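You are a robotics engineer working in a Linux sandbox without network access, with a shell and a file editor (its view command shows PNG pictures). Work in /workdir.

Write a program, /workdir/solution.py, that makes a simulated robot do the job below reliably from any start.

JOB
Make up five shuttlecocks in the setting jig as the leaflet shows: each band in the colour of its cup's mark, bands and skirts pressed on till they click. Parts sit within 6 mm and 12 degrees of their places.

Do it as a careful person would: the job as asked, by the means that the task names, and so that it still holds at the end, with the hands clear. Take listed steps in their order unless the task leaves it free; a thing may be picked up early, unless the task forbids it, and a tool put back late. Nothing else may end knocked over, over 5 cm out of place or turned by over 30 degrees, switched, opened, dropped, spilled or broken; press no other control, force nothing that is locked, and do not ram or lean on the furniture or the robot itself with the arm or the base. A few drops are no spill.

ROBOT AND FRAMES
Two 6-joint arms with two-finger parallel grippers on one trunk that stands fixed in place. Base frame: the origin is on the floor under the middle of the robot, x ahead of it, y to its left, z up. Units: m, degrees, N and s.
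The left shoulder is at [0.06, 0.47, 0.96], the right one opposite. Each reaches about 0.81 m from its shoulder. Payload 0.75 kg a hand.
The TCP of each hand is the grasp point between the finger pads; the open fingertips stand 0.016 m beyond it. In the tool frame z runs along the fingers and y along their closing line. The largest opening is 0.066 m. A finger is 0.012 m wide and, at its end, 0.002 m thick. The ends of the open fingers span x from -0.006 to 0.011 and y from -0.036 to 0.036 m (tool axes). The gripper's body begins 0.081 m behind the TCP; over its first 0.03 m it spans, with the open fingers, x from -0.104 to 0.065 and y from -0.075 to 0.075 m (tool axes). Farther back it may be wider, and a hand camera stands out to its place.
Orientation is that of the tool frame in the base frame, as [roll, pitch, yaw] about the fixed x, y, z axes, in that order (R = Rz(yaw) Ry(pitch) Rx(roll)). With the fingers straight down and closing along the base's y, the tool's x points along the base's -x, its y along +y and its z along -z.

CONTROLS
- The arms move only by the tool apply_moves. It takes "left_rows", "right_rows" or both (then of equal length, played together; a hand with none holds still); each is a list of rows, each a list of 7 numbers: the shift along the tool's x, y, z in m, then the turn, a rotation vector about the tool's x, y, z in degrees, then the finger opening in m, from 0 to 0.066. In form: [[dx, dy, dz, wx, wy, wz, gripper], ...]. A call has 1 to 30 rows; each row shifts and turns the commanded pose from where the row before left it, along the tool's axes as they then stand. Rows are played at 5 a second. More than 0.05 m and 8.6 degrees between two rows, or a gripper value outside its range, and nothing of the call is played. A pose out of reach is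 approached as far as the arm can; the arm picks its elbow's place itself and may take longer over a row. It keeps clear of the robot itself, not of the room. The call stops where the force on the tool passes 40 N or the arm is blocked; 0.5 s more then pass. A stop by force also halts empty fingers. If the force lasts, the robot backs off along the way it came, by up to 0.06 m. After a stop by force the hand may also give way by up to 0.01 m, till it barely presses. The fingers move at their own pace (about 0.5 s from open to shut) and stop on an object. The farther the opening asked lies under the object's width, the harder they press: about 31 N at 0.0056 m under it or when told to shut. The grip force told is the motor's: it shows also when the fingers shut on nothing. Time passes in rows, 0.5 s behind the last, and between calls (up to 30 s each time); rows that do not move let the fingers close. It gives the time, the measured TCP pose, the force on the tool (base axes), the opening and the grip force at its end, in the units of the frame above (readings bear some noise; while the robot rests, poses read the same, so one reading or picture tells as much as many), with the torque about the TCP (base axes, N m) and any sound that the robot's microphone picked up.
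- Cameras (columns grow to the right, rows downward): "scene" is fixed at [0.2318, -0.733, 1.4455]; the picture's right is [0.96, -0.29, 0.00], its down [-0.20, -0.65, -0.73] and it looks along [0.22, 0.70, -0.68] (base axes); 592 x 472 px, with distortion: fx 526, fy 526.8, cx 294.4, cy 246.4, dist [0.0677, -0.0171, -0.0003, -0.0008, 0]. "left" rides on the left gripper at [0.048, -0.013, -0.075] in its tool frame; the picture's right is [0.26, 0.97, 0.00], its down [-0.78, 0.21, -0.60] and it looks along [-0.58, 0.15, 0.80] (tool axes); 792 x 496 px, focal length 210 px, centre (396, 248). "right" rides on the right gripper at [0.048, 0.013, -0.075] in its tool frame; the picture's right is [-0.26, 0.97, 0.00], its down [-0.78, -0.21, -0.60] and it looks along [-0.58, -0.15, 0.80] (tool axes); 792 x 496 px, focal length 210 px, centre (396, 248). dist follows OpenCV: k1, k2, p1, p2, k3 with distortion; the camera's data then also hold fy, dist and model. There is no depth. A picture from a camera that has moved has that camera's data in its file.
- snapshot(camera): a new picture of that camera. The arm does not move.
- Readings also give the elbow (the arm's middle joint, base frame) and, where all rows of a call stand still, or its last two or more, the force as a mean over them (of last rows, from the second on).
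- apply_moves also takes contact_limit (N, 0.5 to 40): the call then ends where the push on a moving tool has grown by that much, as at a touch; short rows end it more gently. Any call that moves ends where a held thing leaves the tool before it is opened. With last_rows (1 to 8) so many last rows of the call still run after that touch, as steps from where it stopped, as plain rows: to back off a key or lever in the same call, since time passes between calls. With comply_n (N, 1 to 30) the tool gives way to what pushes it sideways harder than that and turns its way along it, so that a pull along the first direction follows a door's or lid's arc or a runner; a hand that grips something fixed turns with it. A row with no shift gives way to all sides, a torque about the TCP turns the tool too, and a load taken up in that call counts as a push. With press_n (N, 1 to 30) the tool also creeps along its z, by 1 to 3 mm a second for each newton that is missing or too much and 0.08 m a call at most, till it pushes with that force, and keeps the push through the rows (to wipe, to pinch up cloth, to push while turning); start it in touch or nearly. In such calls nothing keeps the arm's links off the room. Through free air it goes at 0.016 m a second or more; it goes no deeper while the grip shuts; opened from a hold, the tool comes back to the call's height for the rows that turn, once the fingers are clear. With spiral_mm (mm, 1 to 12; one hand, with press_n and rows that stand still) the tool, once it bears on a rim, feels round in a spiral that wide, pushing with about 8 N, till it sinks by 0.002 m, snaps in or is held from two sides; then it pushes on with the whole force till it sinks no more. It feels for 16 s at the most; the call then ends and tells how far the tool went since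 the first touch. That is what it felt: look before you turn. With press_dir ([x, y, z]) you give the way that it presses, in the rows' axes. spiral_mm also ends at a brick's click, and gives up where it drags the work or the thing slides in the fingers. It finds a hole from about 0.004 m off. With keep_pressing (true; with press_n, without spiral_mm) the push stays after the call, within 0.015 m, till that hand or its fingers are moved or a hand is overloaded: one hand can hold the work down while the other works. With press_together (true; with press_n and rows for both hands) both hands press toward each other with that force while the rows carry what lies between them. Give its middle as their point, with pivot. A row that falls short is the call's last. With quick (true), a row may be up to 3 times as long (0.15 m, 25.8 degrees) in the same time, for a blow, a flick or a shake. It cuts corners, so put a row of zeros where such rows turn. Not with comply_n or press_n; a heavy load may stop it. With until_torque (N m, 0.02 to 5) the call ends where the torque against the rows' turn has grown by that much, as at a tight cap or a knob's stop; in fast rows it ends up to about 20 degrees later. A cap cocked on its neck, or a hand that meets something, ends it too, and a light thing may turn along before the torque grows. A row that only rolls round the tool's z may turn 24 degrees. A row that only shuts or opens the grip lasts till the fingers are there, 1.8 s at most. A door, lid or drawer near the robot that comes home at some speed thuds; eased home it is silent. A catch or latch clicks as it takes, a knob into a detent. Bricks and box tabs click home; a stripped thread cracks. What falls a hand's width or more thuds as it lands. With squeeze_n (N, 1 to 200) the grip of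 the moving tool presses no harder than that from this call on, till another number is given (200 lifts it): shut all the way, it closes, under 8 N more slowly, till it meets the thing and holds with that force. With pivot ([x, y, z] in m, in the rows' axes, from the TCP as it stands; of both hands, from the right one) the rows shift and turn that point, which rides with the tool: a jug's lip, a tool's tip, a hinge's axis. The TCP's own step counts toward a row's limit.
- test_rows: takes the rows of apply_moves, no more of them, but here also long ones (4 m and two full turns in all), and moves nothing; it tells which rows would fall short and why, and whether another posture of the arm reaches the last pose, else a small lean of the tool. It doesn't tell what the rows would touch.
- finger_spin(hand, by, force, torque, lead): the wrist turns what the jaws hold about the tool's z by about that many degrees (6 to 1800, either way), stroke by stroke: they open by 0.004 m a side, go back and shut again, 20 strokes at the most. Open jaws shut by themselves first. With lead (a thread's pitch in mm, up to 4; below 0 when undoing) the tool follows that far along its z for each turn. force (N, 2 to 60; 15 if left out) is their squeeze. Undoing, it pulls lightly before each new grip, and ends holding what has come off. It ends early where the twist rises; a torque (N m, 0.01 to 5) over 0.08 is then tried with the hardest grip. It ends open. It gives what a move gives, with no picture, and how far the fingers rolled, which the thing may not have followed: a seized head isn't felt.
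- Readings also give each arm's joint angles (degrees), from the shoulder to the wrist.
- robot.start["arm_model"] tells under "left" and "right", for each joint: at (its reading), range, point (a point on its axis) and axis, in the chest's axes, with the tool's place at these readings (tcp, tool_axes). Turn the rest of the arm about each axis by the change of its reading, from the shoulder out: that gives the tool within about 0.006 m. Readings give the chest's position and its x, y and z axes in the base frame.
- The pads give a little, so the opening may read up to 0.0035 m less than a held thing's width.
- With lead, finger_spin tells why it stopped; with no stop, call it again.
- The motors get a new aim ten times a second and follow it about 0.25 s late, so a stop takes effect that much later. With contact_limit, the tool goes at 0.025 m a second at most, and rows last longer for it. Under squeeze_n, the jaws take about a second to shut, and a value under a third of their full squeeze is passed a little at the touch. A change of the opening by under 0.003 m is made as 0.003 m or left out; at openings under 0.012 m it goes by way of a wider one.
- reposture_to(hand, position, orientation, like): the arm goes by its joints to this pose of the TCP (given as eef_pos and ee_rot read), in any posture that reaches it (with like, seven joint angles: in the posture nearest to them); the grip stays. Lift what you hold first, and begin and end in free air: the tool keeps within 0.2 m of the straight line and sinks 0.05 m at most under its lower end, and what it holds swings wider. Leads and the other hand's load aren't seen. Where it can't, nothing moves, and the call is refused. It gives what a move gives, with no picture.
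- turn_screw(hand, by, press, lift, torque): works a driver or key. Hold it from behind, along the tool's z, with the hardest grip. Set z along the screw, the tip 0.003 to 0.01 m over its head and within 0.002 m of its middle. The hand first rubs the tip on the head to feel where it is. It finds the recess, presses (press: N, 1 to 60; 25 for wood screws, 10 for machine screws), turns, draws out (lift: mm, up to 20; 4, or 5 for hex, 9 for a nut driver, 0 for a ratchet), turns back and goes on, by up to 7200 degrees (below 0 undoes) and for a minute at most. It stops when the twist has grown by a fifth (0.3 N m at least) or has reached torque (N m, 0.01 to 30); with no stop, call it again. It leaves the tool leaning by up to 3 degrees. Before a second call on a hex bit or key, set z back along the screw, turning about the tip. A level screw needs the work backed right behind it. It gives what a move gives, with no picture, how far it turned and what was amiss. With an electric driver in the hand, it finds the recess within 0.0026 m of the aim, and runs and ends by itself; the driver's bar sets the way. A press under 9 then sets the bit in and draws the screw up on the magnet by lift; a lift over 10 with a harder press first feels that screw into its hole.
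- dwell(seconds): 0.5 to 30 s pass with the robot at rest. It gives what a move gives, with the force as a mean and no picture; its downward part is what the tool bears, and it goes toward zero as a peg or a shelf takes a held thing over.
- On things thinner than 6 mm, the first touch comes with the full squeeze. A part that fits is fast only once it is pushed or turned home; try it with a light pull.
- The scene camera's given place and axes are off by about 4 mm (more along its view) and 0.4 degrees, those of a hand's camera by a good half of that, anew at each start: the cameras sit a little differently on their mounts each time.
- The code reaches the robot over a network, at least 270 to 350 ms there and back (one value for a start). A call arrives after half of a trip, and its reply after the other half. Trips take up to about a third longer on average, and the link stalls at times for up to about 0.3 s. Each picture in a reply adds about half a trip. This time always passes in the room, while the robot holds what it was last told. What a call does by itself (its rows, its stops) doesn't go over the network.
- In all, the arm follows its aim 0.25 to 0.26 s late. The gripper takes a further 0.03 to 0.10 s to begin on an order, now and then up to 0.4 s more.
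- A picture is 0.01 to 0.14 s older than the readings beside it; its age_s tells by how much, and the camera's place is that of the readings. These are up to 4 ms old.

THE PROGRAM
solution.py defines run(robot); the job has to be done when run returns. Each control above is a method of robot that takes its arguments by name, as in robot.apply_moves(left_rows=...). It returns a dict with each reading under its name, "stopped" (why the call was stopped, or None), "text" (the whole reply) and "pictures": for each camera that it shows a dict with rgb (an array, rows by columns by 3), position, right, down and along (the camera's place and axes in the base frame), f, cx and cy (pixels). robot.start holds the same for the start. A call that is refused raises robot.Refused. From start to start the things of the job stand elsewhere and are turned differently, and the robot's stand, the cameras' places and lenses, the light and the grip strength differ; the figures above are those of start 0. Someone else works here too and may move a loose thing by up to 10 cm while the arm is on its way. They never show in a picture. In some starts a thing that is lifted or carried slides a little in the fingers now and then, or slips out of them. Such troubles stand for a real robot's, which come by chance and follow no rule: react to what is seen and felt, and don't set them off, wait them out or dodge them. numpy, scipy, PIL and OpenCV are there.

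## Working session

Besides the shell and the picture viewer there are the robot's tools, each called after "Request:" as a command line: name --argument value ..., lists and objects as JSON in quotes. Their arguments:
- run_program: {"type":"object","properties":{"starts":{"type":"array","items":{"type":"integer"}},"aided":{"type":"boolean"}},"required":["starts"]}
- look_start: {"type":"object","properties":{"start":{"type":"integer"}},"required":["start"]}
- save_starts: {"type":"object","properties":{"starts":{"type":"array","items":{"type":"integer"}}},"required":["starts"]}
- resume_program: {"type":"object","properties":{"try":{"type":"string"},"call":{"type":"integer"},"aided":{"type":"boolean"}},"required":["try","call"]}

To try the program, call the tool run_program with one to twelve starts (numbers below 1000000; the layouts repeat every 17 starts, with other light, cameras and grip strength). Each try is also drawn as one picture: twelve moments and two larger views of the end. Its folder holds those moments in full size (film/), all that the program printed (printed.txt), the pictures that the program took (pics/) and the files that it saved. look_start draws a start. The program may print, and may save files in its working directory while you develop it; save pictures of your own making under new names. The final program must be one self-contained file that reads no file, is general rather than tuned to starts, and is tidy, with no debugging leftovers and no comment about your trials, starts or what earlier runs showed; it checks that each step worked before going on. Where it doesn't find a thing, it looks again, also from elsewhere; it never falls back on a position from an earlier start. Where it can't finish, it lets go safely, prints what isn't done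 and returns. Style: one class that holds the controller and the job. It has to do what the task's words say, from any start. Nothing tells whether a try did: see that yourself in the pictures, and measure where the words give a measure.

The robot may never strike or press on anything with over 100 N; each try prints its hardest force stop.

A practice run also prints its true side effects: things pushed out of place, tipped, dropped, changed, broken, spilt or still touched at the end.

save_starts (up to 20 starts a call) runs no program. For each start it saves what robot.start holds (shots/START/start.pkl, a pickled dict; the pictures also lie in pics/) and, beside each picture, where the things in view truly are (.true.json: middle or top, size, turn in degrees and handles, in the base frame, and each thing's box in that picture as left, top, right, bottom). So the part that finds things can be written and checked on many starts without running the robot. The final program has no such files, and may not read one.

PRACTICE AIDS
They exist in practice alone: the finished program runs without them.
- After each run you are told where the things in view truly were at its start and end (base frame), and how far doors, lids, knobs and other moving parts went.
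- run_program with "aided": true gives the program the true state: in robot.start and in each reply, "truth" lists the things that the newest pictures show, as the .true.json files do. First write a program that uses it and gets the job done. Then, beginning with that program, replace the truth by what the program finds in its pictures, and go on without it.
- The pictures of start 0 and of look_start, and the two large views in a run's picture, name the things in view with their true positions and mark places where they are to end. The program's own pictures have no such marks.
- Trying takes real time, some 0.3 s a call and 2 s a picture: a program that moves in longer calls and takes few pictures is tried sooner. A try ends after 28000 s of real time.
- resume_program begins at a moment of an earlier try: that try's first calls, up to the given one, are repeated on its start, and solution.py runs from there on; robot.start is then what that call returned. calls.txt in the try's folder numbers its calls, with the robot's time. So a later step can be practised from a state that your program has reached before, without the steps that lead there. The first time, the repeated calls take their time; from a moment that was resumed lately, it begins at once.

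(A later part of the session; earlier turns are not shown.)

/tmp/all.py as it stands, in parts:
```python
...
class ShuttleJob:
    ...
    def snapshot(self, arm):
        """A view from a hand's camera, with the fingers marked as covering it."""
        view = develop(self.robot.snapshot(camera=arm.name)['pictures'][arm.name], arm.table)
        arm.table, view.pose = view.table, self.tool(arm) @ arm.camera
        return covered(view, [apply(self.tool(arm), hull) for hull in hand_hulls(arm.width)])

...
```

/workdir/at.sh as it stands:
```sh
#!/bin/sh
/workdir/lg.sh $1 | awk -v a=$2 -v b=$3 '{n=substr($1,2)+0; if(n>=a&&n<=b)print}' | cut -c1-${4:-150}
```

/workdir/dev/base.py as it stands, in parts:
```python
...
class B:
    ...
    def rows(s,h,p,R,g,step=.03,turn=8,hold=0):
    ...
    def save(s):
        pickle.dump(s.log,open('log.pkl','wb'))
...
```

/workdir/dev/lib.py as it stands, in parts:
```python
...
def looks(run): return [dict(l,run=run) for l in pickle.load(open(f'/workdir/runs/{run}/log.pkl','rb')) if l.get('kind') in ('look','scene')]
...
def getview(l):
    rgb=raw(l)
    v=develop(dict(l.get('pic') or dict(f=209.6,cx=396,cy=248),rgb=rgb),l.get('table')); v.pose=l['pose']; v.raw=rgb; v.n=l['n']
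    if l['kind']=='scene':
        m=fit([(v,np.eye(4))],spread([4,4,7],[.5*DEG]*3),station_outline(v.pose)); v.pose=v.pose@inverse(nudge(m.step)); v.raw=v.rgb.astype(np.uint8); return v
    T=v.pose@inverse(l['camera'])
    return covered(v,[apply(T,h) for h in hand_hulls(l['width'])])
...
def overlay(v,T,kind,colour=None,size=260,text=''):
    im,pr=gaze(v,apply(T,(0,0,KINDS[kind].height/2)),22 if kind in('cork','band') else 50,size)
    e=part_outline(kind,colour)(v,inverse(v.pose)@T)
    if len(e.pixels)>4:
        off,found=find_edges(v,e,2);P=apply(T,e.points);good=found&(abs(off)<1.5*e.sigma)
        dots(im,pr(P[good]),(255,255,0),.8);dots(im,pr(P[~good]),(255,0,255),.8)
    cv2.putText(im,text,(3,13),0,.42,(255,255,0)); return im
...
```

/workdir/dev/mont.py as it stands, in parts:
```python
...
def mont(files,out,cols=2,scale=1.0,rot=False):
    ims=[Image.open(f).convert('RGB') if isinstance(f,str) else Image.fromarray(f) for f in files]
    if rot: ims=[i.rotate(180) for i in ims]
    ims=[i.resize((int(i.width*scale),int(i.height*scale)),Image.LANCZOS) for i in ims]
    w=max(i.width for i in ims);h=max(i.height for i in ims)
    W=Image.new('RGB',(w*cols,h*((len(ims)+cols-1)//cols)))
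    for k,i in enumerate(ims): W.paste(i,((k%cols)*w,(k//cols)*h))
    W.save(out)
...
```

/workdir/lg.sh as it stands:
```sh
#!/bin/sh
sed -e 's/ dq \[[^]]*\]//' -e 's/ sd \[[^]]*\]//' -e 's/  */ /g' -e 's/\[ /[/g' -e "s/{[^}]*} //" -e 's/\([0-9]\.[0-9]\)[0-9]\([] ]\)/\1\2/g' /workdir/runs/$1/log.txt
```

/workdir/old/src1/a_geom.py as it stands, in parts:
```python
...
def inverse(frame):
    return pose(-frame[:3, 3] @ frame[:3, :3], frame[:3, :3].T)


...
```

```bash
cd /workdir && ./at.sh 024_start105 583 640 170
```

```text
[583] look l skirt put innov [-0.1 -0. -0.2] [0. 0. -0.] 315 0.91
[583] refine skirt [130. 20. 25.6]/0 step [0.1 -0.2 0.8] [0.3 0.2] q 0.50/262 
[583] PUT ok 
[583] PICK right skirt [130. 20. 25.6]/0 grasp 48 q [47. 73. 32. 3. 25. -1.]
[584] go l at [-53.9 351.9 229.1] err [-1. 0.4 0.6] top 232 w 65.9
[586] go r at [116.4 6.3 128.2] err [1. 1. 0.9] top 227 w 65.7
[587] look r skirt pick innov [0.2 0.4 0.1] [-0. -0.1 0. ] 220 0.80
[587] refine skirt [130. 20. 25.6]/0 step [0.6 -0.3 0.5] [0. -0.1] q 0.33/264 
[588] go r at [116.6 5. 114.9] err [0.2 -0. 0.7] top 128 w 65.7
[589] look r skirt pick innov [-0.1 -0.1 -0. ] [-0. -0. -0.] 246 0.79
[589] refine skirt [130. 20. 25.6]/0 step [1. 0.6 0.1] [0.4 -0.5] q 0.33/264 
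[590] go r at [113.8 1.2 96. ] err [-1.6 -0.7 -1.2] top 115 w 65.7
[591] push 0 z 93.6 err [-4.6 -0.3 -4.1] Fz 3 w 65.7
[592] push 0 z 93.6 err [-4.4 -0.2 -4. ] Fz 3 w 65.7
[593] push 0 z 94.4 err [-1.5 -0.1 -3.3] Fz 2 w 65.7
[594] push 0 z 94.4 err [-1.5 -0.1 -3.3] Fz 2 w 65.7
[595] push 0 z 94.4 err [-1.5 -0.1 -3.3] Fz 2 w 65.7
[596] push 0 z 94.4 err [-1.5 -0.1 -3.3] Fz 2 w 65.7
[597] push 0 z 94.4 err [-1.5 -0.1 -3.3] Fz 2 w 65.7
[598] go r at [127.1 17.1 97.1] err [-0.8 0.2 -0.7] top 98 w 65.7
[599] push 0 z 94.9 err [-0.3 -0.1 -1.7] Fz 3 w 65.7
[600] grip r 0 w 61.9 31.7 at [127.9 17.1 94.2]
[601] go r at [126.5 17.7 102. ] err [-0.5 1.4 -2.2] top 104 w 61.7
[601] PUT 4 [130. -148. 25.6]/0 q [50. 68. 44. -51. 63. 98.]
[603] go r at [127. -147. 113.8] err [0.1 -0.3 0.5] top 144 w 61.7
[604] look r skirt put innov [-0.1 -0. 0.3] [-0. -0. -0.1] 63 0.78
[604] LOAD [3.3 -0.3 -5.1] [-1.2 -11. ] q 0.2 w 61.7 SLID 
[605] go r at [125.6 -145.4 111.7] err [0.6 0.4 1.2] top 114 w 61.7
[606] push 0 z 109.6 err [0.4 -0.6 0.3] Fz 3 w 61.7
[607] push 0 z 107.4 err [-0.1 0.2 0.4] Fz 3 w 61.7
[608] push 0 z 105.9 err [-0.5 -0.5 -0.1] Fz 3 w 61.7
[609] push 0 z 103.0 err [-0.2 0.7 -1.6] Fz 2 w 61.7
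[610] push 0 z 98.2 err [-1.3 0.1 -3.3] Fz 2 w 61.7
[611] push 0 z 98.2 err [-0.2 0.5 1.4] Fz 4 w 61.7
[612] push 1 z 97.9 err [1.1 0.6 1.1] Fz 4 w 61.7
[613] push 3 z 97.6 err [0.3 0.5 1.1] Fz 3 w 61.7
[614] push 0 z 98.8 err [0.5 0.5 1.2] Fz -0 w 61.7
[614] PRESS 10 calls above -2.8 push 3 click False w 61.7
[615] look r skirt put innov [-0.4 -0. -0.1] [-0. -0.1 0.1] 149 0.81
[615] LOAD [-0.2 -0.3 1.1] [-1.5 1.7] q 0.2 w 61.7 SLID 
[616] grip r 74 w 65.9 0.1 at [125.1 -145.2 98.8]
[617] go r at [124.8 -145.1 117.2] err [-0.1 0.3 -1.6] top 119 w 65.9
[618] look r skirt put innov [0. -0.1 -0.1] [-0. -0.1 0.1] 124 0.84
[618] refine skirt [130. -148. 25.6]/0 step [-6.4 -1.6 -0.1] [-0.7 7.8] q 0.06/264 
[618] PUT FAILED 
[619] go r at [124.9 -145.2 136.1] err [0. -0. -1.] top 137 w 65.9
[619] SURVEY
[620] go r at [-50. -454.7 228.5] err [1.2 0.1 0.9] top 229 w 65.9
[623] go l at [1.7 380.4 198.6] err [-0.4 -0.3 -1. ] top 227 w 65.9
[624] look l survey innov [-0.1 -0.1 -0.1] [-0. -0. 0.] 239 0.77
[625] go l at [93.5 378.1 197.9] err [1.1 0.4 -0.1] top 199 w 65.9
[626] look l survey innov [0.2 -0.2 -0.1] [0. -0. -0.] 205 0.76
[627] go l at [45.2 227.3 239.4] err [1.7 0.4 1.9] top 237 w 65.9
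[628] look l survey innov [-0.2 0.1 -0.1] [0. 0. -0.] 316 0.75
[629] go l at [-1.5 197.5 129.4] err [-0.4 0.3 0.5] top 239 w 65.9
[630] look l survey innov [-0. 0.1 0.1] [0. -0. 0.] 237 0.79
[631] go l at [-11.7 104.6 127.8] err [0.3 0.4 -0.4] top 129 w 65.9
[632] look l survey innov [0.1 0.1 0. ] [-0. 0. 0.] 284 0.73
[633] go l at [-53. 350.3 228.1] err [0.3 -1. -0.3] top 228 w 65.9
[635] go r at [-16.6 -143.5 115.7] err [-0.4 1. -1.7] top 226 w 65.9
[636] look r survey innov [-0.2 -0.2 0.2] [0. 0. -0.] 200 0.67
[637] go r at [-2.2 -249.6 118.5] err [-1. -0.7 0.3] top 118 w 65.9
[638] look r survey innov [-0.1 0.2 -0.1] [0. 0. 0.] 119 0.69
[639] go r at [24. -203.9 235.5] err [-0.9 0.9 -0.4] top 236 w 65.9
[640] look r survey innov [0.3 0. -0.1] [0. -0. -0.] 166 0.74
```

```bash
cd /workdir && V=1 ./sum.sh $(ls runs | grep -E '^021') | grep -E "==|skirt" | cut -c1-330
```

```text
== 021_start17
 STOCK@36 missing [] (skirt, [65 276 7]/70, true [-1 1 1]/72)
110 L skirt [155 308 7] g0 >[65 308 7] L[3. 0. 3.6] [-0.6 3.1] q0.5 w59.7 T[1.7 -0.5 4.1]/3 SLID T[0.6 0.3 0.4]/3 P0.4/3 L[-0.3 0.1 0.6] [-0. 0.3] q0.4 w59.4 T[-0.4 0.2 0.8]/0 SLID T[0. -0. 0.2]/0 ok T[0. 0. 0.5]/0
136 L skirt [65 276 7]/70 g48 >0 L[1.1 0.1 2.7] [1. -1.1] q0.1 w60.6 T[1.7 5.8 5.6]/4 P0.2/3 L[2.6 0. -3.7] [0.9 -13.] q0.1 w60.6 T[1.8 6.2 5.9]/3 FAILED STOCK@188 missing [] (skirt, [101 178 18]/80, true [0 -0 0]/80)
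188 L skirt [110 392 7] g0 >0 L[1.1 0. 1.3] [0.9 1.1] q0.4 w61.8 SLID P-0.3/3 L[-0.3 0. 1.] [-0.6 0.4] q0.5 w61.2 SLID ok TIPS1.3/12!  L0 ok
544 L skirt [200 392 7] g21 >[130 20 25] L[0.6 -0.1 0.9] [1.2 1.] q0.4 w61.8 SLID P-0.4/3 L[-0.5 -0.1 1.2] [1.5 0.2] q0.5 w61.2 SLID ok
576 R skirt [130 20 25] g27 >4 L[-0.6 -0.3 0.9] [0.2 0.1] q0.3 w60.6 SLID P0.1/3 L[0.1 -0.2 0.7] [-1.3 1.2] q0.2 w60.6 SLID ok TIPS1.6/15!  R0 ok
633 L skirt [20 392 7] g40 >3 L[-0.5 0.3 0.4] [-0.2 -0.4] q0.6 w61.8 T[0. 0.3 0.9]/0 P-0.4/3 L[-0.4 0.2 1.] [-0.5 0.1] q0.5 w61.8 T[0.7 -0.2 1.2]/0 SLID T[0.2 -0.1 0.2]/0 ok T[0. 0. 1.9]/0 TIPS1.9/15!  R15 ok T[-1. 0. -0.1]/2
697 L skirt [65 308 7] g21 >2 L[-0.2 -0.1 0.3] [0.5 0.1] q0.5 w62.1 T[0.4 0.8 1.1]/1 SLID T[0.5 0.5 0.8]/1 P-0.3/3 L[0. -0. 1.] [0.5 1.5] q0.4 w61.8 T[-0.6 1.1 2.2]/1 SLID T[-0.3 0.4 1.2]/1 ok T[0. 1. 1.9]/0 TIPS1.0/15!  L21 ok T[-1. 1. 0.9]/3
749 L skirt [101 178 18]/80 g56 >[20 392 7] L[-0.6 0.1 0.7] [0.5 7.6] q0.6 w62.3 T[-3.5 4.1 0.3]/8 SLID T[-0. 1. -0.7]/8 P0.9/3 L[0.1 0.1 0.] [0.2 -0.1] q0.7 w62.3 T[0.3 0.3 -0.5]/0 ok T[-0. 0. 0.5]/0
774 L skirt [20 392 7] g8 >1 L[-0.8 0.1 5.] [0.4 -0.2] q0.4 w60.9 T[0.2 0.7 4.6]/1 SLID T[0.3 -0.1 -0.3]/1 P1.0/3 L[-0.5 -0.1 0.3] [0.1 0.7] q0.4 w60.9 T[0.3 0.3 0.2]/1 SLID T[0.7 -0.4 -0.1]/1 ok T[0. 0. 1.9]/0 TIPS2.1/15!  L8 ok T[0. 0. -0.1]/0
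== 021_start18
136 L skirt [110 392 7] g0 >0 L[1. -0.2 1.7] [0.6 0.2] q0.5 w60.0 SLID P-0.4/3 L[-1. -0. 1.2] [0.3 -1.2] q0.5 w59.5 SLID ok TIPS1.2/15!  L1 ok
513 L skirt [200 392 7] g21 >[130 20 25] L[1.3 0.1 1.3] [-1.3 1.4] q0.5 w62.1 SLID P-0.8/3 L[-1.1 -0.1 1.1] [0.1 2.] q0.5 w61.9 SLID ok
554 R skirt [130 20 25] g8 >4 L[-0.8 0.2 6.2] [-0.1 -0.8] q0.5 w60.4 SLID P0.3/3 L[-0.2 -0. 0.5] [0. 0.7] q0.5 w60.2 SLID ok TIPS2.3/15!  R0 ok
613 L skirt [155 308 7] g21 >[130 20 25] L[1. -0. 3.1] [-0.6 0.5] q0.5 w59.5 T[-0.3 -0.1 3.9]/1 SLID T[-0.6 0.7 0.8]/1 P-0.6/3 L[-0.6 -0.1 0.5] [0.3 0.5] q0.5 w59.7 T[-0.3 0.7 1.]/0 SLID T[0.2 0.1 0.5]/0 ok T[0. 0. 0.9]/0
648 R skirt [130 20 25] g8 >3 L[0.4 0.1 1.5] [-0.4 2.1] q0.3 w61.6 T[-0.2 0.5 2.]/1 SLID T[0.1 1.2 0.4]/1 P0.6/3 L[0.2 0. 0.9] [-0.8 0.9] q0.4 w61.2 T[0.6 -0.5 0.9]/1 SLID T[0.4 -0. -0.1]/1 ok T[0. 0. 1.9]/0 TIPS1.6/18!  R0 ok T[0. 0. -0.1]/0
708 L skirt [65 308 7] g21 >2 L[0.7 -0.1 0.4] [-0.5 1.] q0.5 w61.2 T[0.4 0.1 0.7]/1 SLID T[0.5 0.5 0.3]/1 P0.5/3 L[-0.6 -0.1 0.2] [0.2 0.1] q0.5 w61.2 T[-0.6 0.3 1.]/0 SLID T[-0.1 -0.2 0.9]/0 ok T[0. 0. 0.9]/0 <762 heard: snap, pop, stopped in row 10 (left hand): the force on the tool passed its limit at 41 N (the readings are f
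767 L skirt [20 392 7] g8 >1 L[0.5 -0.2 0.3] [-0.1 1.5] q0.5 w61.2 T[-0.7 0.7 0.8]/0 SLID T[-0.4 0.6 0.4]/0 P0.6/3 L[0.7 -0. 0.1] [-0.6 1.3] q0.6 w61.0 T[-0.8 1. 0.5]/1 SLID T[-0.6 1.2 0.4]/1 ok T[0. 0. 1.9]/0 TIPS2.6/12!  L8 ok T[0. 0. -0.1]/0
== 021_start20
132 L skirt [110 392 7] g0 >0 L[-1.4 -0. 0.8] [0.1 -0.5] q0.3 w60.2 T[0. 0.5 0.2]/0 SLID T[1.1 -0. -0.6]/0 P-0.2/3 L[1.4 -0.1 1.] [-0. 3.2] q0.4 w59.7 T[-0. -0.3 1.9]/2 SLID T[0.3 -0.4 0.9]/2 ok T[2. -1. 1.9]/2 TIPS1.3/15!  L0 ok T[0. 0. -0.1]/0
753 L skirt [200 392 7] g33 >[130 -64 25] L[0.6 0.2 0.5] [-0.2 0.3] q0.3 w61.7 SLID P-0.2/3 L[-0. 0.2 0.8] [0.2 1.4] q0.3 w61.6 SLID ok
788 R skirt [130 -64 25] g27 >4 L[-0. -0.1 2.2] [-0.8 -0.8] q0.3 w61.9 SLID P-0.7/3 L[0.5 0. 0.8] [0.1 0.7] q0.3 w61.7 SLID ok TIPS1.0/15!  R15 ok
858 L skirt [155 308 7] g33 >3 L[-0.1 -0.4 -0.1] [-0.4 -0.2] q0.3 w62.1 T[-0.3 -0.6 0.6]/0 SLID T[0.2 -0.2 0.7]/0 P-0.8/3 L[-0.3 -0.2 0.9] [-0.6 1.8] q0.2 w61.7 T[-1. 1. 1.5]/1 SLID T[0.2 0.4 0.6]/1 ok T[0. -0. 0.9]/0 TIPS3.5/18!  L40 ok T[0. 0. -0.1]/0
912 L skirt [65 308 7] g21 >2 L[0.5 -0. 1.7] [-0.3 -0.2] q0.4 w60.6 T[0.9 -0.6 2.2]/1 SLID T[0.6 -0.1 0.6]/1 P-0.2/3 L[-0.1 0. 0.8] [0. -0.1] q0.4 w60.2 T[0.7 0.1 1.3]/1 SLID T[0.8 0.1 0.5]/1 ok T[0. 0. 1.9]/0 TIPS0.7/12!  L21 ok T[-1. 1. -0.1]/2
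962 L skirt [20 392 7] g8 >1 L[0.5 -0.1 0.1] [0. 0.7] q0.4 w60.0 T[-0. 0.6 1.3]/0 P-0.4/3 L[-0.4 -0. 1.] [0.1 -0.5] q0.5 w59.7 T[-0.2 0.3 2.]/1 SLID T[-0.2 0.2 1.]/1 ok T[0. 0. 1.9]/0 TIPS1.5/21!  L9 ok T[0. 0. -0.1]/0
== 021_start21
128 L skirt [200 392 7] g0 >0 L[-1.1 -0. 0.4] [-0.6 -0.6] q0.4 w62.7 SLID P-0.1/3 L[0.2 -0.1 1.3] [-0.1 0.5] q0.5 w62.0 SLID ok TIPS2.9/15!  L0 ok
488 L skirt [155 308 7] g21 >[130 20 25] L[0.6 -0. 0.4] [-0.7 0.6] q0.4 w61.0 T[0.2 -0.5 1.2]/1 SLID T[0.2 0.1 0.8]/1 P0.9/3 L[0.1 -0.1 0.2] [0.6 -0.2] q0.4 w60.9 T[0. -0.1 1.]/1 SLID T[-0.3 -0. 0.8]/1 ok T[0. 0. 1.9]/1
523 R skirt [130 20 25] g8 >4 L[-0.8 -0.1 0.9] [0.3 -0.5] q0.5 w61.6 T[-1. 0.2 1.6]/1 SLID T[-0.5 0.4 0.7]/1 P0.4/3 L[-0.1 0. 0.1] [-0.2 0.6] q0.5 w61.6 T[0.3 -0.1 0.9]/0 SLID T[0.6 0.2 0.8]/0 ok T[0. 0. 1.9]/0 TIPS2.7/12!  R0 ok T[0. 0. -0.1]/0
572 L skirt [110 392 7] g48 >3 <585 None [left hand out of reach, approached as far as the arm can: row 11 (row 11: joint 5 at its end (1 is at the shoulder); short by 0.01 m and 0> FAILED <586 None [left hand out of reach, approached as far as the arm can: row 9 (row 9: joint 5 at its end (1 is at the shoulder); short by 0.006 
629 L skirt [110 392 7] g40 >3 L[-0.5 -0. -0.] [-0.2 0.5] q0.2 w62.0 SLID P0.8/3 L[0.5 -0.1 -0.7] [-0.3 -0.5] q0.2 w61.9 T[-0.3 0. 1.1]/0 SLID T[-0.4 0.8 1.8]/0 ok T[0. 0. 1.9]/0 TIPS0.7/21!  R0 ok
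687 L skirt [65 308 7] g21 >2 L[-0.4 -0.1 1.9] [0.7 0.2] q0.4 w62.2 T[0.7 0.7 2.1]/0 SLID T[0.8 0.1 0.3]/0 P0.4/3 L[-0.1 -0. 0.3] [0.1 0.4] q0.4 w62.2 T[0.2 0.5 1.4]/0 SLID T[0.4 0.3 1.1]/0 ok T[0. 1. 1.9]/0 TIPS3.3/18!  L21 ok T[0. 0. -0.1]/0
742 L skirt [20 392 7] g8 >1 L[2.6 -0.1 0.1] [-0.1 2.9] q0.5 w61.0 T[0.2 -0.1 1.5]/1 SLID T[-0.2 0.9 1.4]/1 P0.1/3 L[0.1 -0. -0.1] [-0. 0.2] q0.5 w61.2 T[-1. 0.9 0.9]/3 ok T[-1. 1. 1.9]/3 TIPS2.0/15!  L8 ok T[0. 0. -0.1]/0
== 021_start22
122 L skirt [20 392 7] g0 >0 L[0.1 0. 1.6] [0.2 0.3] q0.5 w61.9 T[0.4 -0.1 2.]/1 SLID T[0.3 -0.3 0.3]/1 P-1.1/3 L[-0.1 -0.1 1.9] [-1.2 0.7] q0.4 w60.4 T[-0.2 -0.9 2.9]/1 SLID T[0.7 -0.6 1.]/1 ok T[1. 0. 1.9]/1 TIPS1.1/21!  L0 ok T[0. 0. -0.1]/0
539 L skirt [200 392 7] g21 >[130 20 25] L[1.2 -0. -0.1] [-0.3 1.8] q0.4 w62.7 SLID P-0.5/3 L[-0.9 -0. 1.2] [0. -2.5] q0.5 w61.9 SLID ok
572 R skirt [130 20 25] g8 >4 L[-0.5 0.1 4.1] [-0.2 -0.1] q0.5 w61.9 SLID P1.0/3 L[0.2 0. 0.5] [0.1 0.2] q0.5 w61.6 ok TIPS2.0/15!  R0 ok
624 L skirt [155 308 7] g21 >[130 20 25] L[0.5 -0.1 -0.1] [0.2 0.2] q0.5 w61.6 T[-0.3 0.6 0.3]/0 P0.5/3 L[-0. -0.2 0.7] [0.8 0.5] q0.5 w61.2 T[0.3 0.7 1.7]/1 SLID T[0.3 0.3 1.]/1 ok T[0. 0. 1.9]/0
654 R skirt [130 20 25] g8 >3 L[-0.2 0.1 2.3] [-1.9 1.6] q0.4 w61.6 T[0.3 -0.5 3.]/0 SLID T[0.1 0.9 0.7]/0 P4.9/3 L[0.4 -0.1 0.4] [0.4 0.7] q0.4 w61.6 T[0.5 1.1 -0.2]/3 SLID T[0.7 1.1 -0.6]/3 L[-0.3 -0. 0.] [-0.3 -0.6] q0.4 w61.6 T[0.1 1.3 -0.1]/3 SLID T[-0.1 1.3 -0.2]/3 P5.4/3 L[0. 0. -0.1] [0.1 -0.] q0.4 w61.6 T[0.2 1.4 -0.6]/
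777 R skirt [130 20 25] g8 >3 L[-0.3 0. 1.7] [-0.6 2.3] q0.3 w62.3 T[0.2 -0. 2.]/0 SLID T[0. 1.5 0.2]/0 P3.0/3 L[-0.1 -0.1 1.6] [-1. -2.5] q0.2 w61.2 T[-0.3 1.9 1.9]/4 SLID T[-1. 0.8 0.3]/4 L[-0.7 0.1 1.] [-0.2 0.7] q0.3 w61.2 T[-0.2 1.2 0.8]/4 SLID T[-0.1 2.3 -0.2]/4 P5.7/3 L[0.6 -0. -0.1] [-0.3 -0.5] q0.3 w61.2 T[-0.1 2. 0.1]/
873 L skirt [110 392 7] g21 >2 L[1.1 -0.2 0.8] [-1.3 0.9] q0.5 w63.1 T[-0.8 -0.3 1.9]/1 SLID T[-0.6 0.7 1.]/1 P0.0/3 L[-0.6 -0.3 0.5] [-0.9 -1.1] q0.5 w62.7 T[-1.2 -0.6 1.8]/2 SLID T[-0.7 -0.1 1.2]/2 ok T[0. 0. 1.9]/0 TIPS2.2/18!  L21 ok T[0. 0. -0.1]/0
930 L skirt [65 308 7] g8 >1 L[4.5 -0.1 -1.] [0. 4.5] q0.5 w62.3 T[-0.2 -0.4 1.2]/0 SLID T[-1.2 1.4 2.1]/0 P-2.3/3 L[-0.8 -0.1 2.1] [0.6 -0.1] q0.5 w61.2 T[-1.2 2.4 3.5]/4 SLID T[-1. 1.6 1.5]/4 ok T[-2. 2. 1.9]/3 TIPS0.7/18!  L8 ok T[0. 0. -0.1]/0
== 021_start24
89 L skirt [110 392 7] g0 >0 L[-2.4 -0.2 0.5] [0. -1.7] q0.4 w60.8 SLID P0.7/3 L[1.4 0. 0.4] [0.1 1.] q0.5 w60.5 SLID ok TIPS0.3/18!  L0 ok
637 L skirt [200 392 7] g21 >[130 20 25] L[0.6 -0.1 4.6] [0.3 -0.5] q0.5 w61.4 SLID P0.2/3 L[-0.4 -0.1 0.4] [0.2 1.3] q0.5 w61.1 SLID ok
664 R skirt [130 20 25] g48 >4 L[0.2 -0.1 -0.1] [-1.2 0.1] q0.2 w62.5 SLID P0.0/3 L[-1.2 0.1 0.8] [0.4 0.9] q0.3 w62.4 SLID ok TIPS2.1/12!  R15 ok
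717 L skirt [155 308 7] g40 >3 L[0.1 0. 1.1] [-1.6 -0.] q0.3 w61.4 T[-0.7 -0.7 2.2]/1 SLID T[-0.3 0.1 1.1]/1 P0.2/3 L[-0.7 -0.2 0.5] [-1. -0.1] q0.3 w61.1 T[-1.2 -0.4 2.]/1 SLID T[-0.2 -0.1 1.5]/1 ok T[0. 0. 1.9]/0 TIPS4.6/12!  L40 ok T[0. 0. -0.1]/0
773 L skirt [65 308 7] g21 >2 L[0.4 -0.1 0.9] [0.4 0.4] q0.4 w61.9 T[0.8 0.1 1.4]/0 SLID T[0.7 0.2 0.5]/0 P-0.0/3 L[-0.7 0.1 1.1] [1.8 -0.4] q0.4 w61.4 T[0.5 1.8 2.]/1 SLID T[0.3 0.7 0.8]/1 ok T[0. 1. 1.9]/0 TIPS1.5/15!  L21 ok T[0. 0. -0.1]/0
827 L skirt [20 392 7] g8 >1 L[0.8 0.1 0.8] [0.1 0.5] q0.4 w61.2 T[0.4 -0.2 0.9]/1 SLID T[-0.1 -0.4 0.1]/1 P0.5/3 L[1.5 0.2 -0.2] [0.5 2.8] q0.5 w61.0 T[-0.3 0.6 0.5]/1 SLID T[-0.3 0.1 0.7]/1 ok T[0. 0. 1.9]/0 TIPS1.1/18!  L8 ok T[0. 0. -0.1]/0
== 021_start28
127 L skirt [20 392 7] g0 >0 L[1.4 -0.2 -0.] [0.1 1.8] q0.4 w61.9 T[-0.5 -0.1 1.2]/0 SLID T[-0.9 0.3 1.2]/0 P-0.3/3 L[0.7 -0. 0.4] [0.1 2.9] q0.4 w61.9 T[-1.4 0.4 1.6]/0 SLID T[-0.7 -0.2 1.2]/0 ok T[0. 0. 0.9]/0 TIPS2.0/15!  L0 ok T[0. 0. -0.1]/0
489 L skirt [200 392 7] g21 >[130 20 25] L[-2.5 -0.4 3.6] [-1.6 0.1] q0.3 w60.0 SLID P0.2/3 L[-0.5 -0.3 0.5] [0.2 -0.3] q0.3 w60.0 SLID ok
515 R skirt [130 20 25] g27 >4 L[-0.6 -0.3 1.6] [-1.8 -0.5] q0.4 w62.3 SLID P-0.2/3 L[-0.8 -0.4 1.2] [-2. -0.7] q0.4 w61.6 SLID ok TIPS2.3/18!  R1 ok
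569 L skirt [65 308 7] g40 >3 L[-3.4 0.1 3.] [0.2 -3.1] q0.3 w61.2 T[-1.2 1.2 3.5]/4 SLID T[-0.1 -0.2 0.5]/4 P0.5/3 L[-0.3 -0.1 0.] [0. 0.7] q0.3 w61.2 T[-0.6 0.5 1.2]/0 SLID T[-0.1 0.1 1.1]/0 ok T[0. 0. 1.9]/0 TIPS1.1/12!  R15 ok T[-1. 0. -0.1]/1
626 L skirt [110 392 7] g21 >2 L[0.6 0. 1.4] [0.5 0.2] q0.3 w61.9 SLID P-0.3/3 L[-0.6 0.1 1.] [0.2 0.2] q0.3 w61.9 SLID ok TIPS2.6/12!  L21 ok
679 L skirt [155 308 7] g8 >1 L[5.3 -0.1 3.9] [-0.4 4.3] q0.4 w60.8 T[-0.1 -0.4 6.2]/1 SLID T[-1.4 2.4 2.2]/1 P-1.3/3 L[-0.5 -0.1 0.8] [-0.1 0.8] q0.5 w60.4 T[-2. 2.8 2.]/4 SLID T[-1.4 2. 1.2]/4 ok T[0. 0. 0.9]/0 TIPS2.0/18!  L8 ok T[0. 0. -0.1]/0
== 021_start30
648 L skirt [110 392 7] g0 >0 L[-0.2 -0.1 0.1] [-0.2 1.2] q0.4 w60.6 SLID P0.0/3 L[-0.2 -0. 0.7] [0. 2.] q0.5 w60.3 SLID ok TIPS-3.8/15!  L1 ok
1087 L skirt [200 392 7] g33 >[130 -64 25] L[-0.3 0.2 0.2] [-0.5 -0.4] q0.3 w61.5 P-0.4/3 L[-1.5 0.2 0.9] [-0.5 2.5] q0.3 w61.5 SLID ok
1121 R skirt [130 -64 25] g33 >4 L[-0.1 -0.1 0.4] [0.2 -0.3] q0.2 w61.5 P-0.3/3 L[0.2 -0. 0.4] [0.2 -0.1] q0.3 w61.5 SLID ok TIPS0.9/12!  R15 ok
1178 L skirt [155 308 7] g33 >3 L[-0.1 -0.3 0.1] [-0.4 0.7] q0.3 w61.8 T[0. -0.2 1.1]/1 SLID T[0.7 -0.2 0.9]/1 P0.2/3 L[-0.4 -0.2 0.2] [0. 0.1] q0.3 w61.5 T[-0.2 0.1 1.8]/1 SLID T[0.2 -0.1 1.7]/1 ok T[0. -0. 1.9]/0 TIPS4.0/12!  L40 ok T[0. 0. -0.1]/0
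1229 L skirt [65 308 7] g21 >2 L[0.2 -0.1 0.5] [0.9 0.1] q0.4 w61.5 T[0.5 0.2 1.1]/1 SLID T[0.1 -0.1 0.6]/1 P-0.7/3 L[-0.6 0.1 1.] [1.3 -0.2] q0.4 w60.9 T[0.8 0.7 2.]/1 SLID T[0.8 -0.2 1.]/1 ok T[0. 0. 0.9]/0 TIPS0.5/12!  L21 ok T[0. 0. -0.1]/0
1286 L skirt [20 392 7] g8 >1 L[-0.1 0.1 4.5] [-0. -0.2] q0.5 w59.4 T[0.6 -0.2 4.4]/0 SLID T[0.6 -0.3 -0.1]/0 P1.1/3 L[-0.2 0. 0.1] [-0. -0.1] q0.5 w59.2 T[0.6 -0.3 0.7]/0 ok T[0. 0. 1.9]/0 TIPS1.1/18!  L9 ok T[0. 0. -0.1]/0
```

```bash
cd /workdir/dev && export OMP_NUM_THREADS=1 && cat > h1.py <<'E'
from lib import *
ims=[]
for a in sys.argv[1:]:
    run,ns=a.split(':');L=looks(run)
    for n in ns.split(','):
        l=next(l for l in L if l['n']>=int(n) and l.get('load'));v=getview(l);T=l['pose']@inverse(l['camera'])@l['held']
        ims.append(overlay(v,T,l['load']['kind'],l['load']['colour'],400,'%s %d'%(run[-3:],l['n'])))
mont(ims,'/workdir/pics/a.png',3)
E
python h1.py 024_start105:604 024_start109:720,960,1000 024_start103:655,840; cd ..; ./at.sh 024_start109 958 1030 150 | grep -E "LOAD|PRESS|PUT|grip"
```

```text
[967] grip l 0 w 62.0 33.4 at [157.2 307.6 77.5]
[968] PUT 1 [130. 104. 25.6]/0 q [-32. 65. 36. 1. 72. -32.]
[971] LOAD [-1.1 -0. 1.4] [-0.1 -1. ] q 0.4 w 62.0 SLID 
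[984] PRESS 13 calls above 0.1 push 3 click False w 61.6
[985] LOAD [-2.5 0. 2.3] [0.4 -1.4] q 0.4 w 61.6 SLID 
[987] LOAD [2.6 0.1 -1.2] [0. 2.1] q 0.4 w 61.6 SLID 
[998] PRESS 11 calls above 1.2 push 3 click False w 61.6
[999] LOAD [-2.3 -0. 1.1] [-0.1 -1.7] q 0.3 w 61.6 SLID 
[1001] LOAD [0.4 0.1 -0.3] [0. 0.1] q 0.4 w 61.6 
[1011] PRESS 10 calls above 2.1 push 3 click False w 61.6
[1012] LOAD [-2. -0.1 0.8] [-0.1 -0.9] q 0.3 w 61.6 SLID 
[1014] LOAD [-1. -0.1 0.6] [0.3 -0.7] q 0.3 w 61.6 SLID 
[1022] PRESS 8 calls above 3.3 push 3 click False w 61.2
[1023] LOAD [1.6 0. -0.5] [0.7 0.3] q 0.4 w 61.2 SLID 
[1025] LOAD [-1.2 -0.1 0.3] [0.1 -1.4] q 0.3 w 61.2 SLID 
```

View /workdir/pics/a.png

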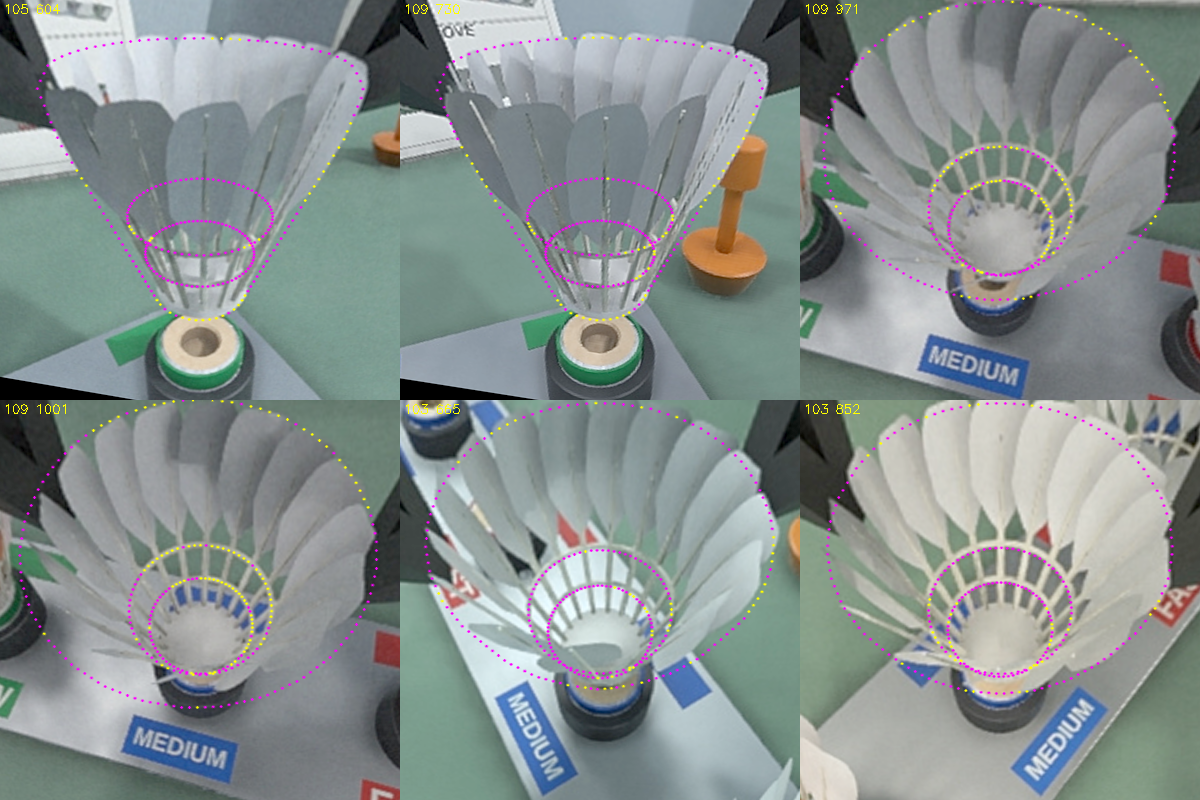

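```bash
cd /workdir && ./at.sh 021_start18 738 766 150 | cut -c1-120; ./at.sh 021_start22 905 929 150 | cut -c1-100
```

```text
[738] look l skirt put innov [0.1 0. -0.1] [0. -0. -0.] 280 0.91
[738] LOAD [-0.6 -0.1 0.2] [0.2 0.1] q 0.5 w 61.2 true [-0.6 0.3 1. ]/0 SLID true [-0.1 -0.2 0.9]/0
[739] grip l 73 w 65.9 0.0 at [129.5 20.5 98. ]
[740] go l at [129. 21. 117.3] err [-0.7 -0.1 -0.7] top 118 w 65.9
[741] look l skirt put innov [-0. 0.2 0.1] [0. 0. 0.] 274 0.88
[741] refine skirt [130. 20. 25.6]/0 step [-0.5 -0.1 0.8] [0.4 -0.4] q 0.56/263 true [0. 0. 0.9]/0
[741] PUT ok true [0. 0. 0.9]/0
[742] go l at [132.6 17.4 119.9] err [-0.4 0.2 -2. ] top 128 w 40.1
[743] look l press innov [0. -0.1 -0.1] [-0. 0. -0.] 271 0.87
[744] go l at [133.6 16.9 112.7] err [0.6 0.7 2.9] top 120 w 40.1
[745] push 0 z 112.6 err [0.6 0.7 2.4] Fz 3 w 40.1
[746] push 0 z 110.8 err [-0.1 0.2 0.7] Fz 2 w 40.1
[747] push 0 z 109.6 err [-0.2 0.4 1.3] Fz 2 w 40.1
[748] push 0 z 105.9 err [0.1 -0.1 -1.2] Fz 3 w 40.1
[749] push 0 z 106.0 err [0.6 -3. 1.4] Fz -2 w 40.1
[750] push 1 z 102.9 err [-1.2 -0.8 -1.6] Fz -1 w 40.1
[751] push 0 z 103.2 err [0.9 -0.9 1.7] Fz 1 w 40.1
[752] push 1 z 99.9 err [-1.3 0.2 -1.9] Fz 0 w 40.1
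[753] push 0 z 101.7 err [1.3 0.5 3.2] Fz 3 w 40.1
[754] push 1 z 96.5 err [-2.2 -1.6 -3.8] Fz -5 w 40.1
[755] push 0 z 94.3 err [0.6 -0.9 -0.8] Fz 1 w 39.7
[756] push 0 z 94.1 err [0.4 -0.8 1.2] Fz -2 w 39.3
[757] push 1 z 93.7 err [-0.2 0.1 1. ] Fz 3 w 39.3
[758] push 3 z 93.6 err [0.7 -0. 1.3] Fz 6 w 39.3
[759] push 6 z 93.0 err [0.4 0.2 0.8] Fz 10 w 39.3
[760] push 6 z 92.8 err [0. 0. 1.2] Fz 9 w 39.3
[761] push 9 z 92.6 err [-0.3 0.1 1.2] Fz 11 w 39.1
[762] TEXT STOP ['heard: snap, pop', 'stopped in row 10 (left hand): the force on the tool passed its limit at 41 N (the
[762] push 12 z 90.7 err [1.8 -8.5 -0.5] Fz 1 w 35.5
[762] PRESS TIPS 19 calls above 2.8 push 12 click True w 35.5
[763] grip l 24 w 23.8 0.0 at [132.9 14.7 91.7]
[765] go l at [137.5 15.8 175.4] err [2. 4.3 17.7] top 158 w 23.8
[905] go l at [133.1 17.5 109.7] err [-0.2 0.6 -0.2] top 122 w 39.9
[906] push 0 z 106.5 err [-0.9 0.4 -0.7] Fz 0 w 39.9
[907] push 0 z 106.4 err [0.1 0.4 0.5] Fz 0 w 39.9
[908] push 0 z 104.6 err [-0.9 0.1 -0.4] Fz 2 w 39.9
[909] push 0 z 101.8 err [-0.7 -0.1 -1.3] Fz 0 w 39.9
[910] push 0 z 100.7 err [-0.4 0.2 0.2] Fz 1 w 39.9
[911] push 0 z 100.9 err [0.2 0.2 1.6] Fz 3 w 39.9
[912] push 1 z 98.6 err [-0.5 0. -0.8] Fz 2 w 39.9
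[913] push 0 z 97.7 err [-0.2 -0.1 0.4] Fz 3 w 39.9
[914] push 0 z 96.6 err [-0.2 0.3 0.4] Fz 3 w 39.9
[915] push 0 z 95.1 err [0.4 0.2 -0.2] Fz 1 w 39.5
[916] push 0 z 95.2 err [1.7 -0.1 1.6] Fz 3 w 39.9
[917] push 1 z 94.4 err [0.9 -0.1 0.6] Fz 1 w 39.5
[918] push 1 z 94.5 err [1.4 -0.2 1.5] Fz 3 w 39.5
[919] push 3 z 94.4 err [0.6 0.1 1.2] Fz 6 w 39.5
[920] push 6 z 94.3 err [1.4 0.1 1.3] Fz 9 w 39.1
[921] push 9 z 94.0 err [0.2 -0.1 1.1] Fz 14 w 39.1
[922] push 12 z 92.7 err [0.1 0.2 0.1] Fz 17 w 38.4
[923] push 12 z 92.7 err [0.8 0.2 1.4] Fz 15 w 38.4
[924] push 15 z 93.0 err [-1.2 0.3 1.7] Fz 13 w 38.4
[925] TEXT None ['heard: snap']
[925] push 18 z 92.1 err [-0.5 -0.1 0.5] Fz 22 w 38.4
[927] push 0 z 92.7 err [1.2 0.1 0.6] Fz 2 w 38.8
[927] PRESS TIPS 23 calls above 2.2 push 18 click True w 38.8
[928] grip l 24 w 23.9 0.1 at [133.7 15.5 91.4]
[929] go l at [134.3 17.1 125.9] err [-0.8 1.5 -1.5] top 127 w 23.9
```

```bash
cd /workdir && cat > dev/h2.py <<'E'
import glob,re,numpy as np,sys
out=[]
for f in sorted(sum([glob.glob('/workdir/runs/%s*/log.txt'%r) for r in sys.argv[1:]],[])):
    kind=None;P=None;seq=[]
    for l in open(f):
        l=re.sub(r'\s+',' ',l).replace('[ ','[')
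        m=re.match(r'\[(\d+)\] PICK (left|right) (\w+).*grasp (\d+)',l)
        if m:
            if seq: out.append((g,seq))
            kind=m.group(3);g=int(m.group(4));P=None;seq=[]
        m=re.match(r'\[\d+\] PRESS \d+ calls above (\S+)',l)
        if m and kind=='skirt': P=float(m.group(1))
        m=re.match(r'\[\d+\] LOAD \[(.*?)\]',l)
        if m and P is not None: seq.append(round(P+float(m.group(1).split()[2]),1));P=None
print('single',sorted(s[0] for g,s in out if len(s)==1))
print('multi',[(g,s) for g,s in out if len(s)>1])
E
python dev/h2.py 021 022 024
```

```text
single [-3.5, -1.7, -0.6, -0.5, -0.2, -0.1, 0.0, 0.0, 0.0, 0.0, 0.1, 0.1, 0.1, 0.1, 0.1, 0.2, 0.2, 0.2, 0.3, 0.3, 0.3, 0.3, 0.4, 0.4, 0.4, 0.4, 0.5, 0.5, 0.5, 0.5, 0.5, 0.5, 0.5, 0.5, 0.6, 0.6, 0.6, 0.6, 0.6, 0.6, 0.6, 0.6, 0.6, 0.6, 0.7, 0.7, 0.7, 0.7, 0.7, 0.7, 0.7, 0.7, 0.7, 0.7, 0.7, 0.7, 0.7, 0.7, 0.7, 0.7, 0.8, 0.8, 0.8, 0.8, 0.8, 0.8, 0.8, 0.8, 0.8, 0.8, 0.8, 0.8, 0.8, 0.9, 0.9, 0.9, 0.9, 0.9, 0.9, 1.0, 1.0, 1.0, 1.0, 1.0, 1.0, 1.0, 1.0, 1.1, 1.1, 1.1, 1.1, 1.1, 1.1, 1.1, 1.2, 1.2, 1.2, 1.2, 1.2, 1.3, 1.3, 1.3, 1.3, 1.3, 1.4, 1.5, 1.5, 1.5, 1.5, 1.6, 1.6]
multi [(8, [5.3, 5.3, 6.0, 5.8, 6.7, 5.8, 1.0]), (8, [4.6, 5.6, 2.3, 1.5]), (15, [4.3, 5.1, -0.7]), (8, [4.7, 1.2]), (8, [2.4, 2.3, 2.9, 2.8, 3.0, 2.3, 0.5]), (21, [5.2, 0.7]), (21, [4.7, 0.8]), (21, [4.5, 1.0]), (8, [5.5, 0.7])]
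```

```bash
cd /workdir && grep -E "^\[762\] TEXT" runs/021_start18/log.txt; sed -n 760,764p runs/021_start18/calls.txt | cut -c1-400; ls runs/021_start18; grep -l pop runs/*/log.txt runs/*/printed.txt; grep -h "PRESS TIPS" runs/01[5-9]*/log.txt runs/02*/log.txt | wc -l; grep -h -B1 "PRESS TIPS" runs/01[5-9]*/log.txt runs/02*/log.txt | grep -c "click True"
```

```text
[762] TEXT STOP ['heard: snap, pop', 'stopped in row 10 (left hand): the force on the tool passed its limit at 41 N (the readings are from after the stop); the commanded pose is now the measured one']
760 1849.6 s apply_moves
761 1851.8 s apply_moves
762 1854.6 s apply_moves
763 1856.0 s apply_moves
764 1862.8 s apply_moves
calls.txt
film.png
log.pkl
log.txt
printed.txt
solution.py
runs/021_start18/log.txt
121
107
```

```bash
cd /workdir && cat > dev/h3.py <<'E'
import glob,re,numpy as np,sys
np.set_printoptions(suppress=True,precision=1,linewidth=200)
A=[]
for f in sorted(sum([glob.glob('/workdir/runs/%s*/log.txt'%r) for r in sys.argv[1:]],[])):
    kind=None;rows=[]
    for l in open(f):
        l=re.sub(r'\s+',' ',l).replace('[ ','[').replace(' ]',']')
        if 'look' in l: rows=[]
        m=re.match(r'\[(\d+)\] push (\d+) z (\S+) err \[(.*?)\] Fz (\S+) w (\S+)',l)
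        if m: rows.append([float(x) for x in [m.group(1),m.group(2),m.group(3),*m.group(4).split(),m.group(5),m.group(6)]])
        if 'PRESS TIPS' in l and rows and rows[0][-1]>35:
            r=np.array(rows);h=r[r[:,1]>=6]
            if len(h): A.append((abs(h[:,4]).max(),abs(h[:,3]).max(),h[:,1].max(),h[:,6].max(),h[:,7].min(),f.split('/')[3],int(r[-1,0]),'True' in l))
            else: print('no hard push',f,r[-1])
print(len(A));print(np.percentile([a[:5] for a in A],[10,50,90,97],axis=0))
for a in sorted(A)[-6:]: print(a)
for a in sorted(A,key=lambda a:a[1])[-4:]: print(a)
print([a for a in A if not a[-1]])
E
python dev/h3.py 019 02
```

```text
no hard push /workdir/runs/019_start7/log.txt [667.    0.   91.6   0.5   0.4   0.4   1.   48.1]
no hard push /workdir/runs/022_start71/log.txt [246.    0.   92.8   0.    0.2   0.5  -3.   39. ]
no hard push /workdir/runs/024_start103/log.txt [780.    0.   94.7  -0.3   0.3  -0.1  -3.   39.3]
97
[[ 0.2  0.5 12.  16.  37.9]
 [ 0.5  1.1 15.  19.  38.7]
 [ 0.8  1.9 18.  22.  39.2]
 [ 1.6  2.3 21.  24.  47.1]]
(np.float64(1.0), np.float64(2.7), np.float64(15.0), np.float64(17.0), np.float64(33.6), '021_start30', 699, True)
(np.float64(1.5), np.float64(2.1), np.float64(15.0), np.float64(17.0), np.float64(38.0), '021_start17', 746, True)
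(np.float64(1.6), np.float64(1.9), np.float64(18.0), np.float64(22.0), np.float64(37.8), '024_start118', 670, True)
(np.float64(1.7), np.float64(1.7), np.float64(18.0), np.float64(21.0), np.float64(58.9), '019_start1', 726, False)
(np.float64(2.3), np.float64(0.8), np.float64(18.0), np.float64(20.0), np.float64(61.4), '019_start1', 847, True)
(np.float64(8.5), np.float64(1.8), np.float64(12.0), np.float64(11.0), np.float64(35.5), '021_start18', 762, True)
(np.float64(0.3), np.float64(2.3), np.float64(12.0), np.float64(17.0), np.float64(39.1), '024_start108', 713, True)
(np.float64(0.2), np.float64(2.5), np.float64(15.0), np.float64(16.0), np.float64(46.8), '019_start3', 571, True)
(np.float64(1.0), np.float64(2.7), np.float64(15.0), np.float64(17.0), np.float64(33.6), '021_start30', 699, True)
(np.float64(0.2), np.float64(2.9), np.float64(15.0), np.float64(17.0), np.float64(31.8), '024_start115', 165, True)
[(np.float64(1.7), np.float64(1.7), np.float64(18.0), np.float64(21.0), np.float64(58.9), '019_start1', 726, False)]
```

```bash
cd /workdir && cat > solution.py <<'E'
import numpy as np
from PIL import Image
from scipy.spatial.transform import Rotation
def show(robot,r,name=None):
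    print([r[k] for k in ('left_eef_pos','left_ee_rot','left_wrist_force','left_width')],[l for l in r['text'].split('\n') if 'heard' in l or 'stopped' in l])
    if name:
        s=robot.snapshot(camera='left');Image.fromarray(np.uint8(s['pictures']['left']['rgb'])).save(name+'.png')
        print('   ',[(t['name'][:12],t['centre'],t.get('tilt'),t.get('turn')) for t in s.get('truth',[]) if 'centre' in t and abs(t['centre'][0]-.465)<.02 and abs(t['centre'][1]+.03)<.02 and 'jig' not in t['name']])
def run(robot):
    r=robot.start;show(robot,r,'a')
    for k in range(14):
        if 'snap' in r['text']: break
        R=Rotation.from_euler('xyz',r['left_ee_rot'],degrees=True).as_matrix()
        r=robot.apply_moves(left_rows=[[*(R.T@[0,0,-.0015]),0,0,0,.04]]);show(robot,r,'b%d'%k if k%2 or 'snap' in r['text'] else None)
E
```

```text
(no output)
```

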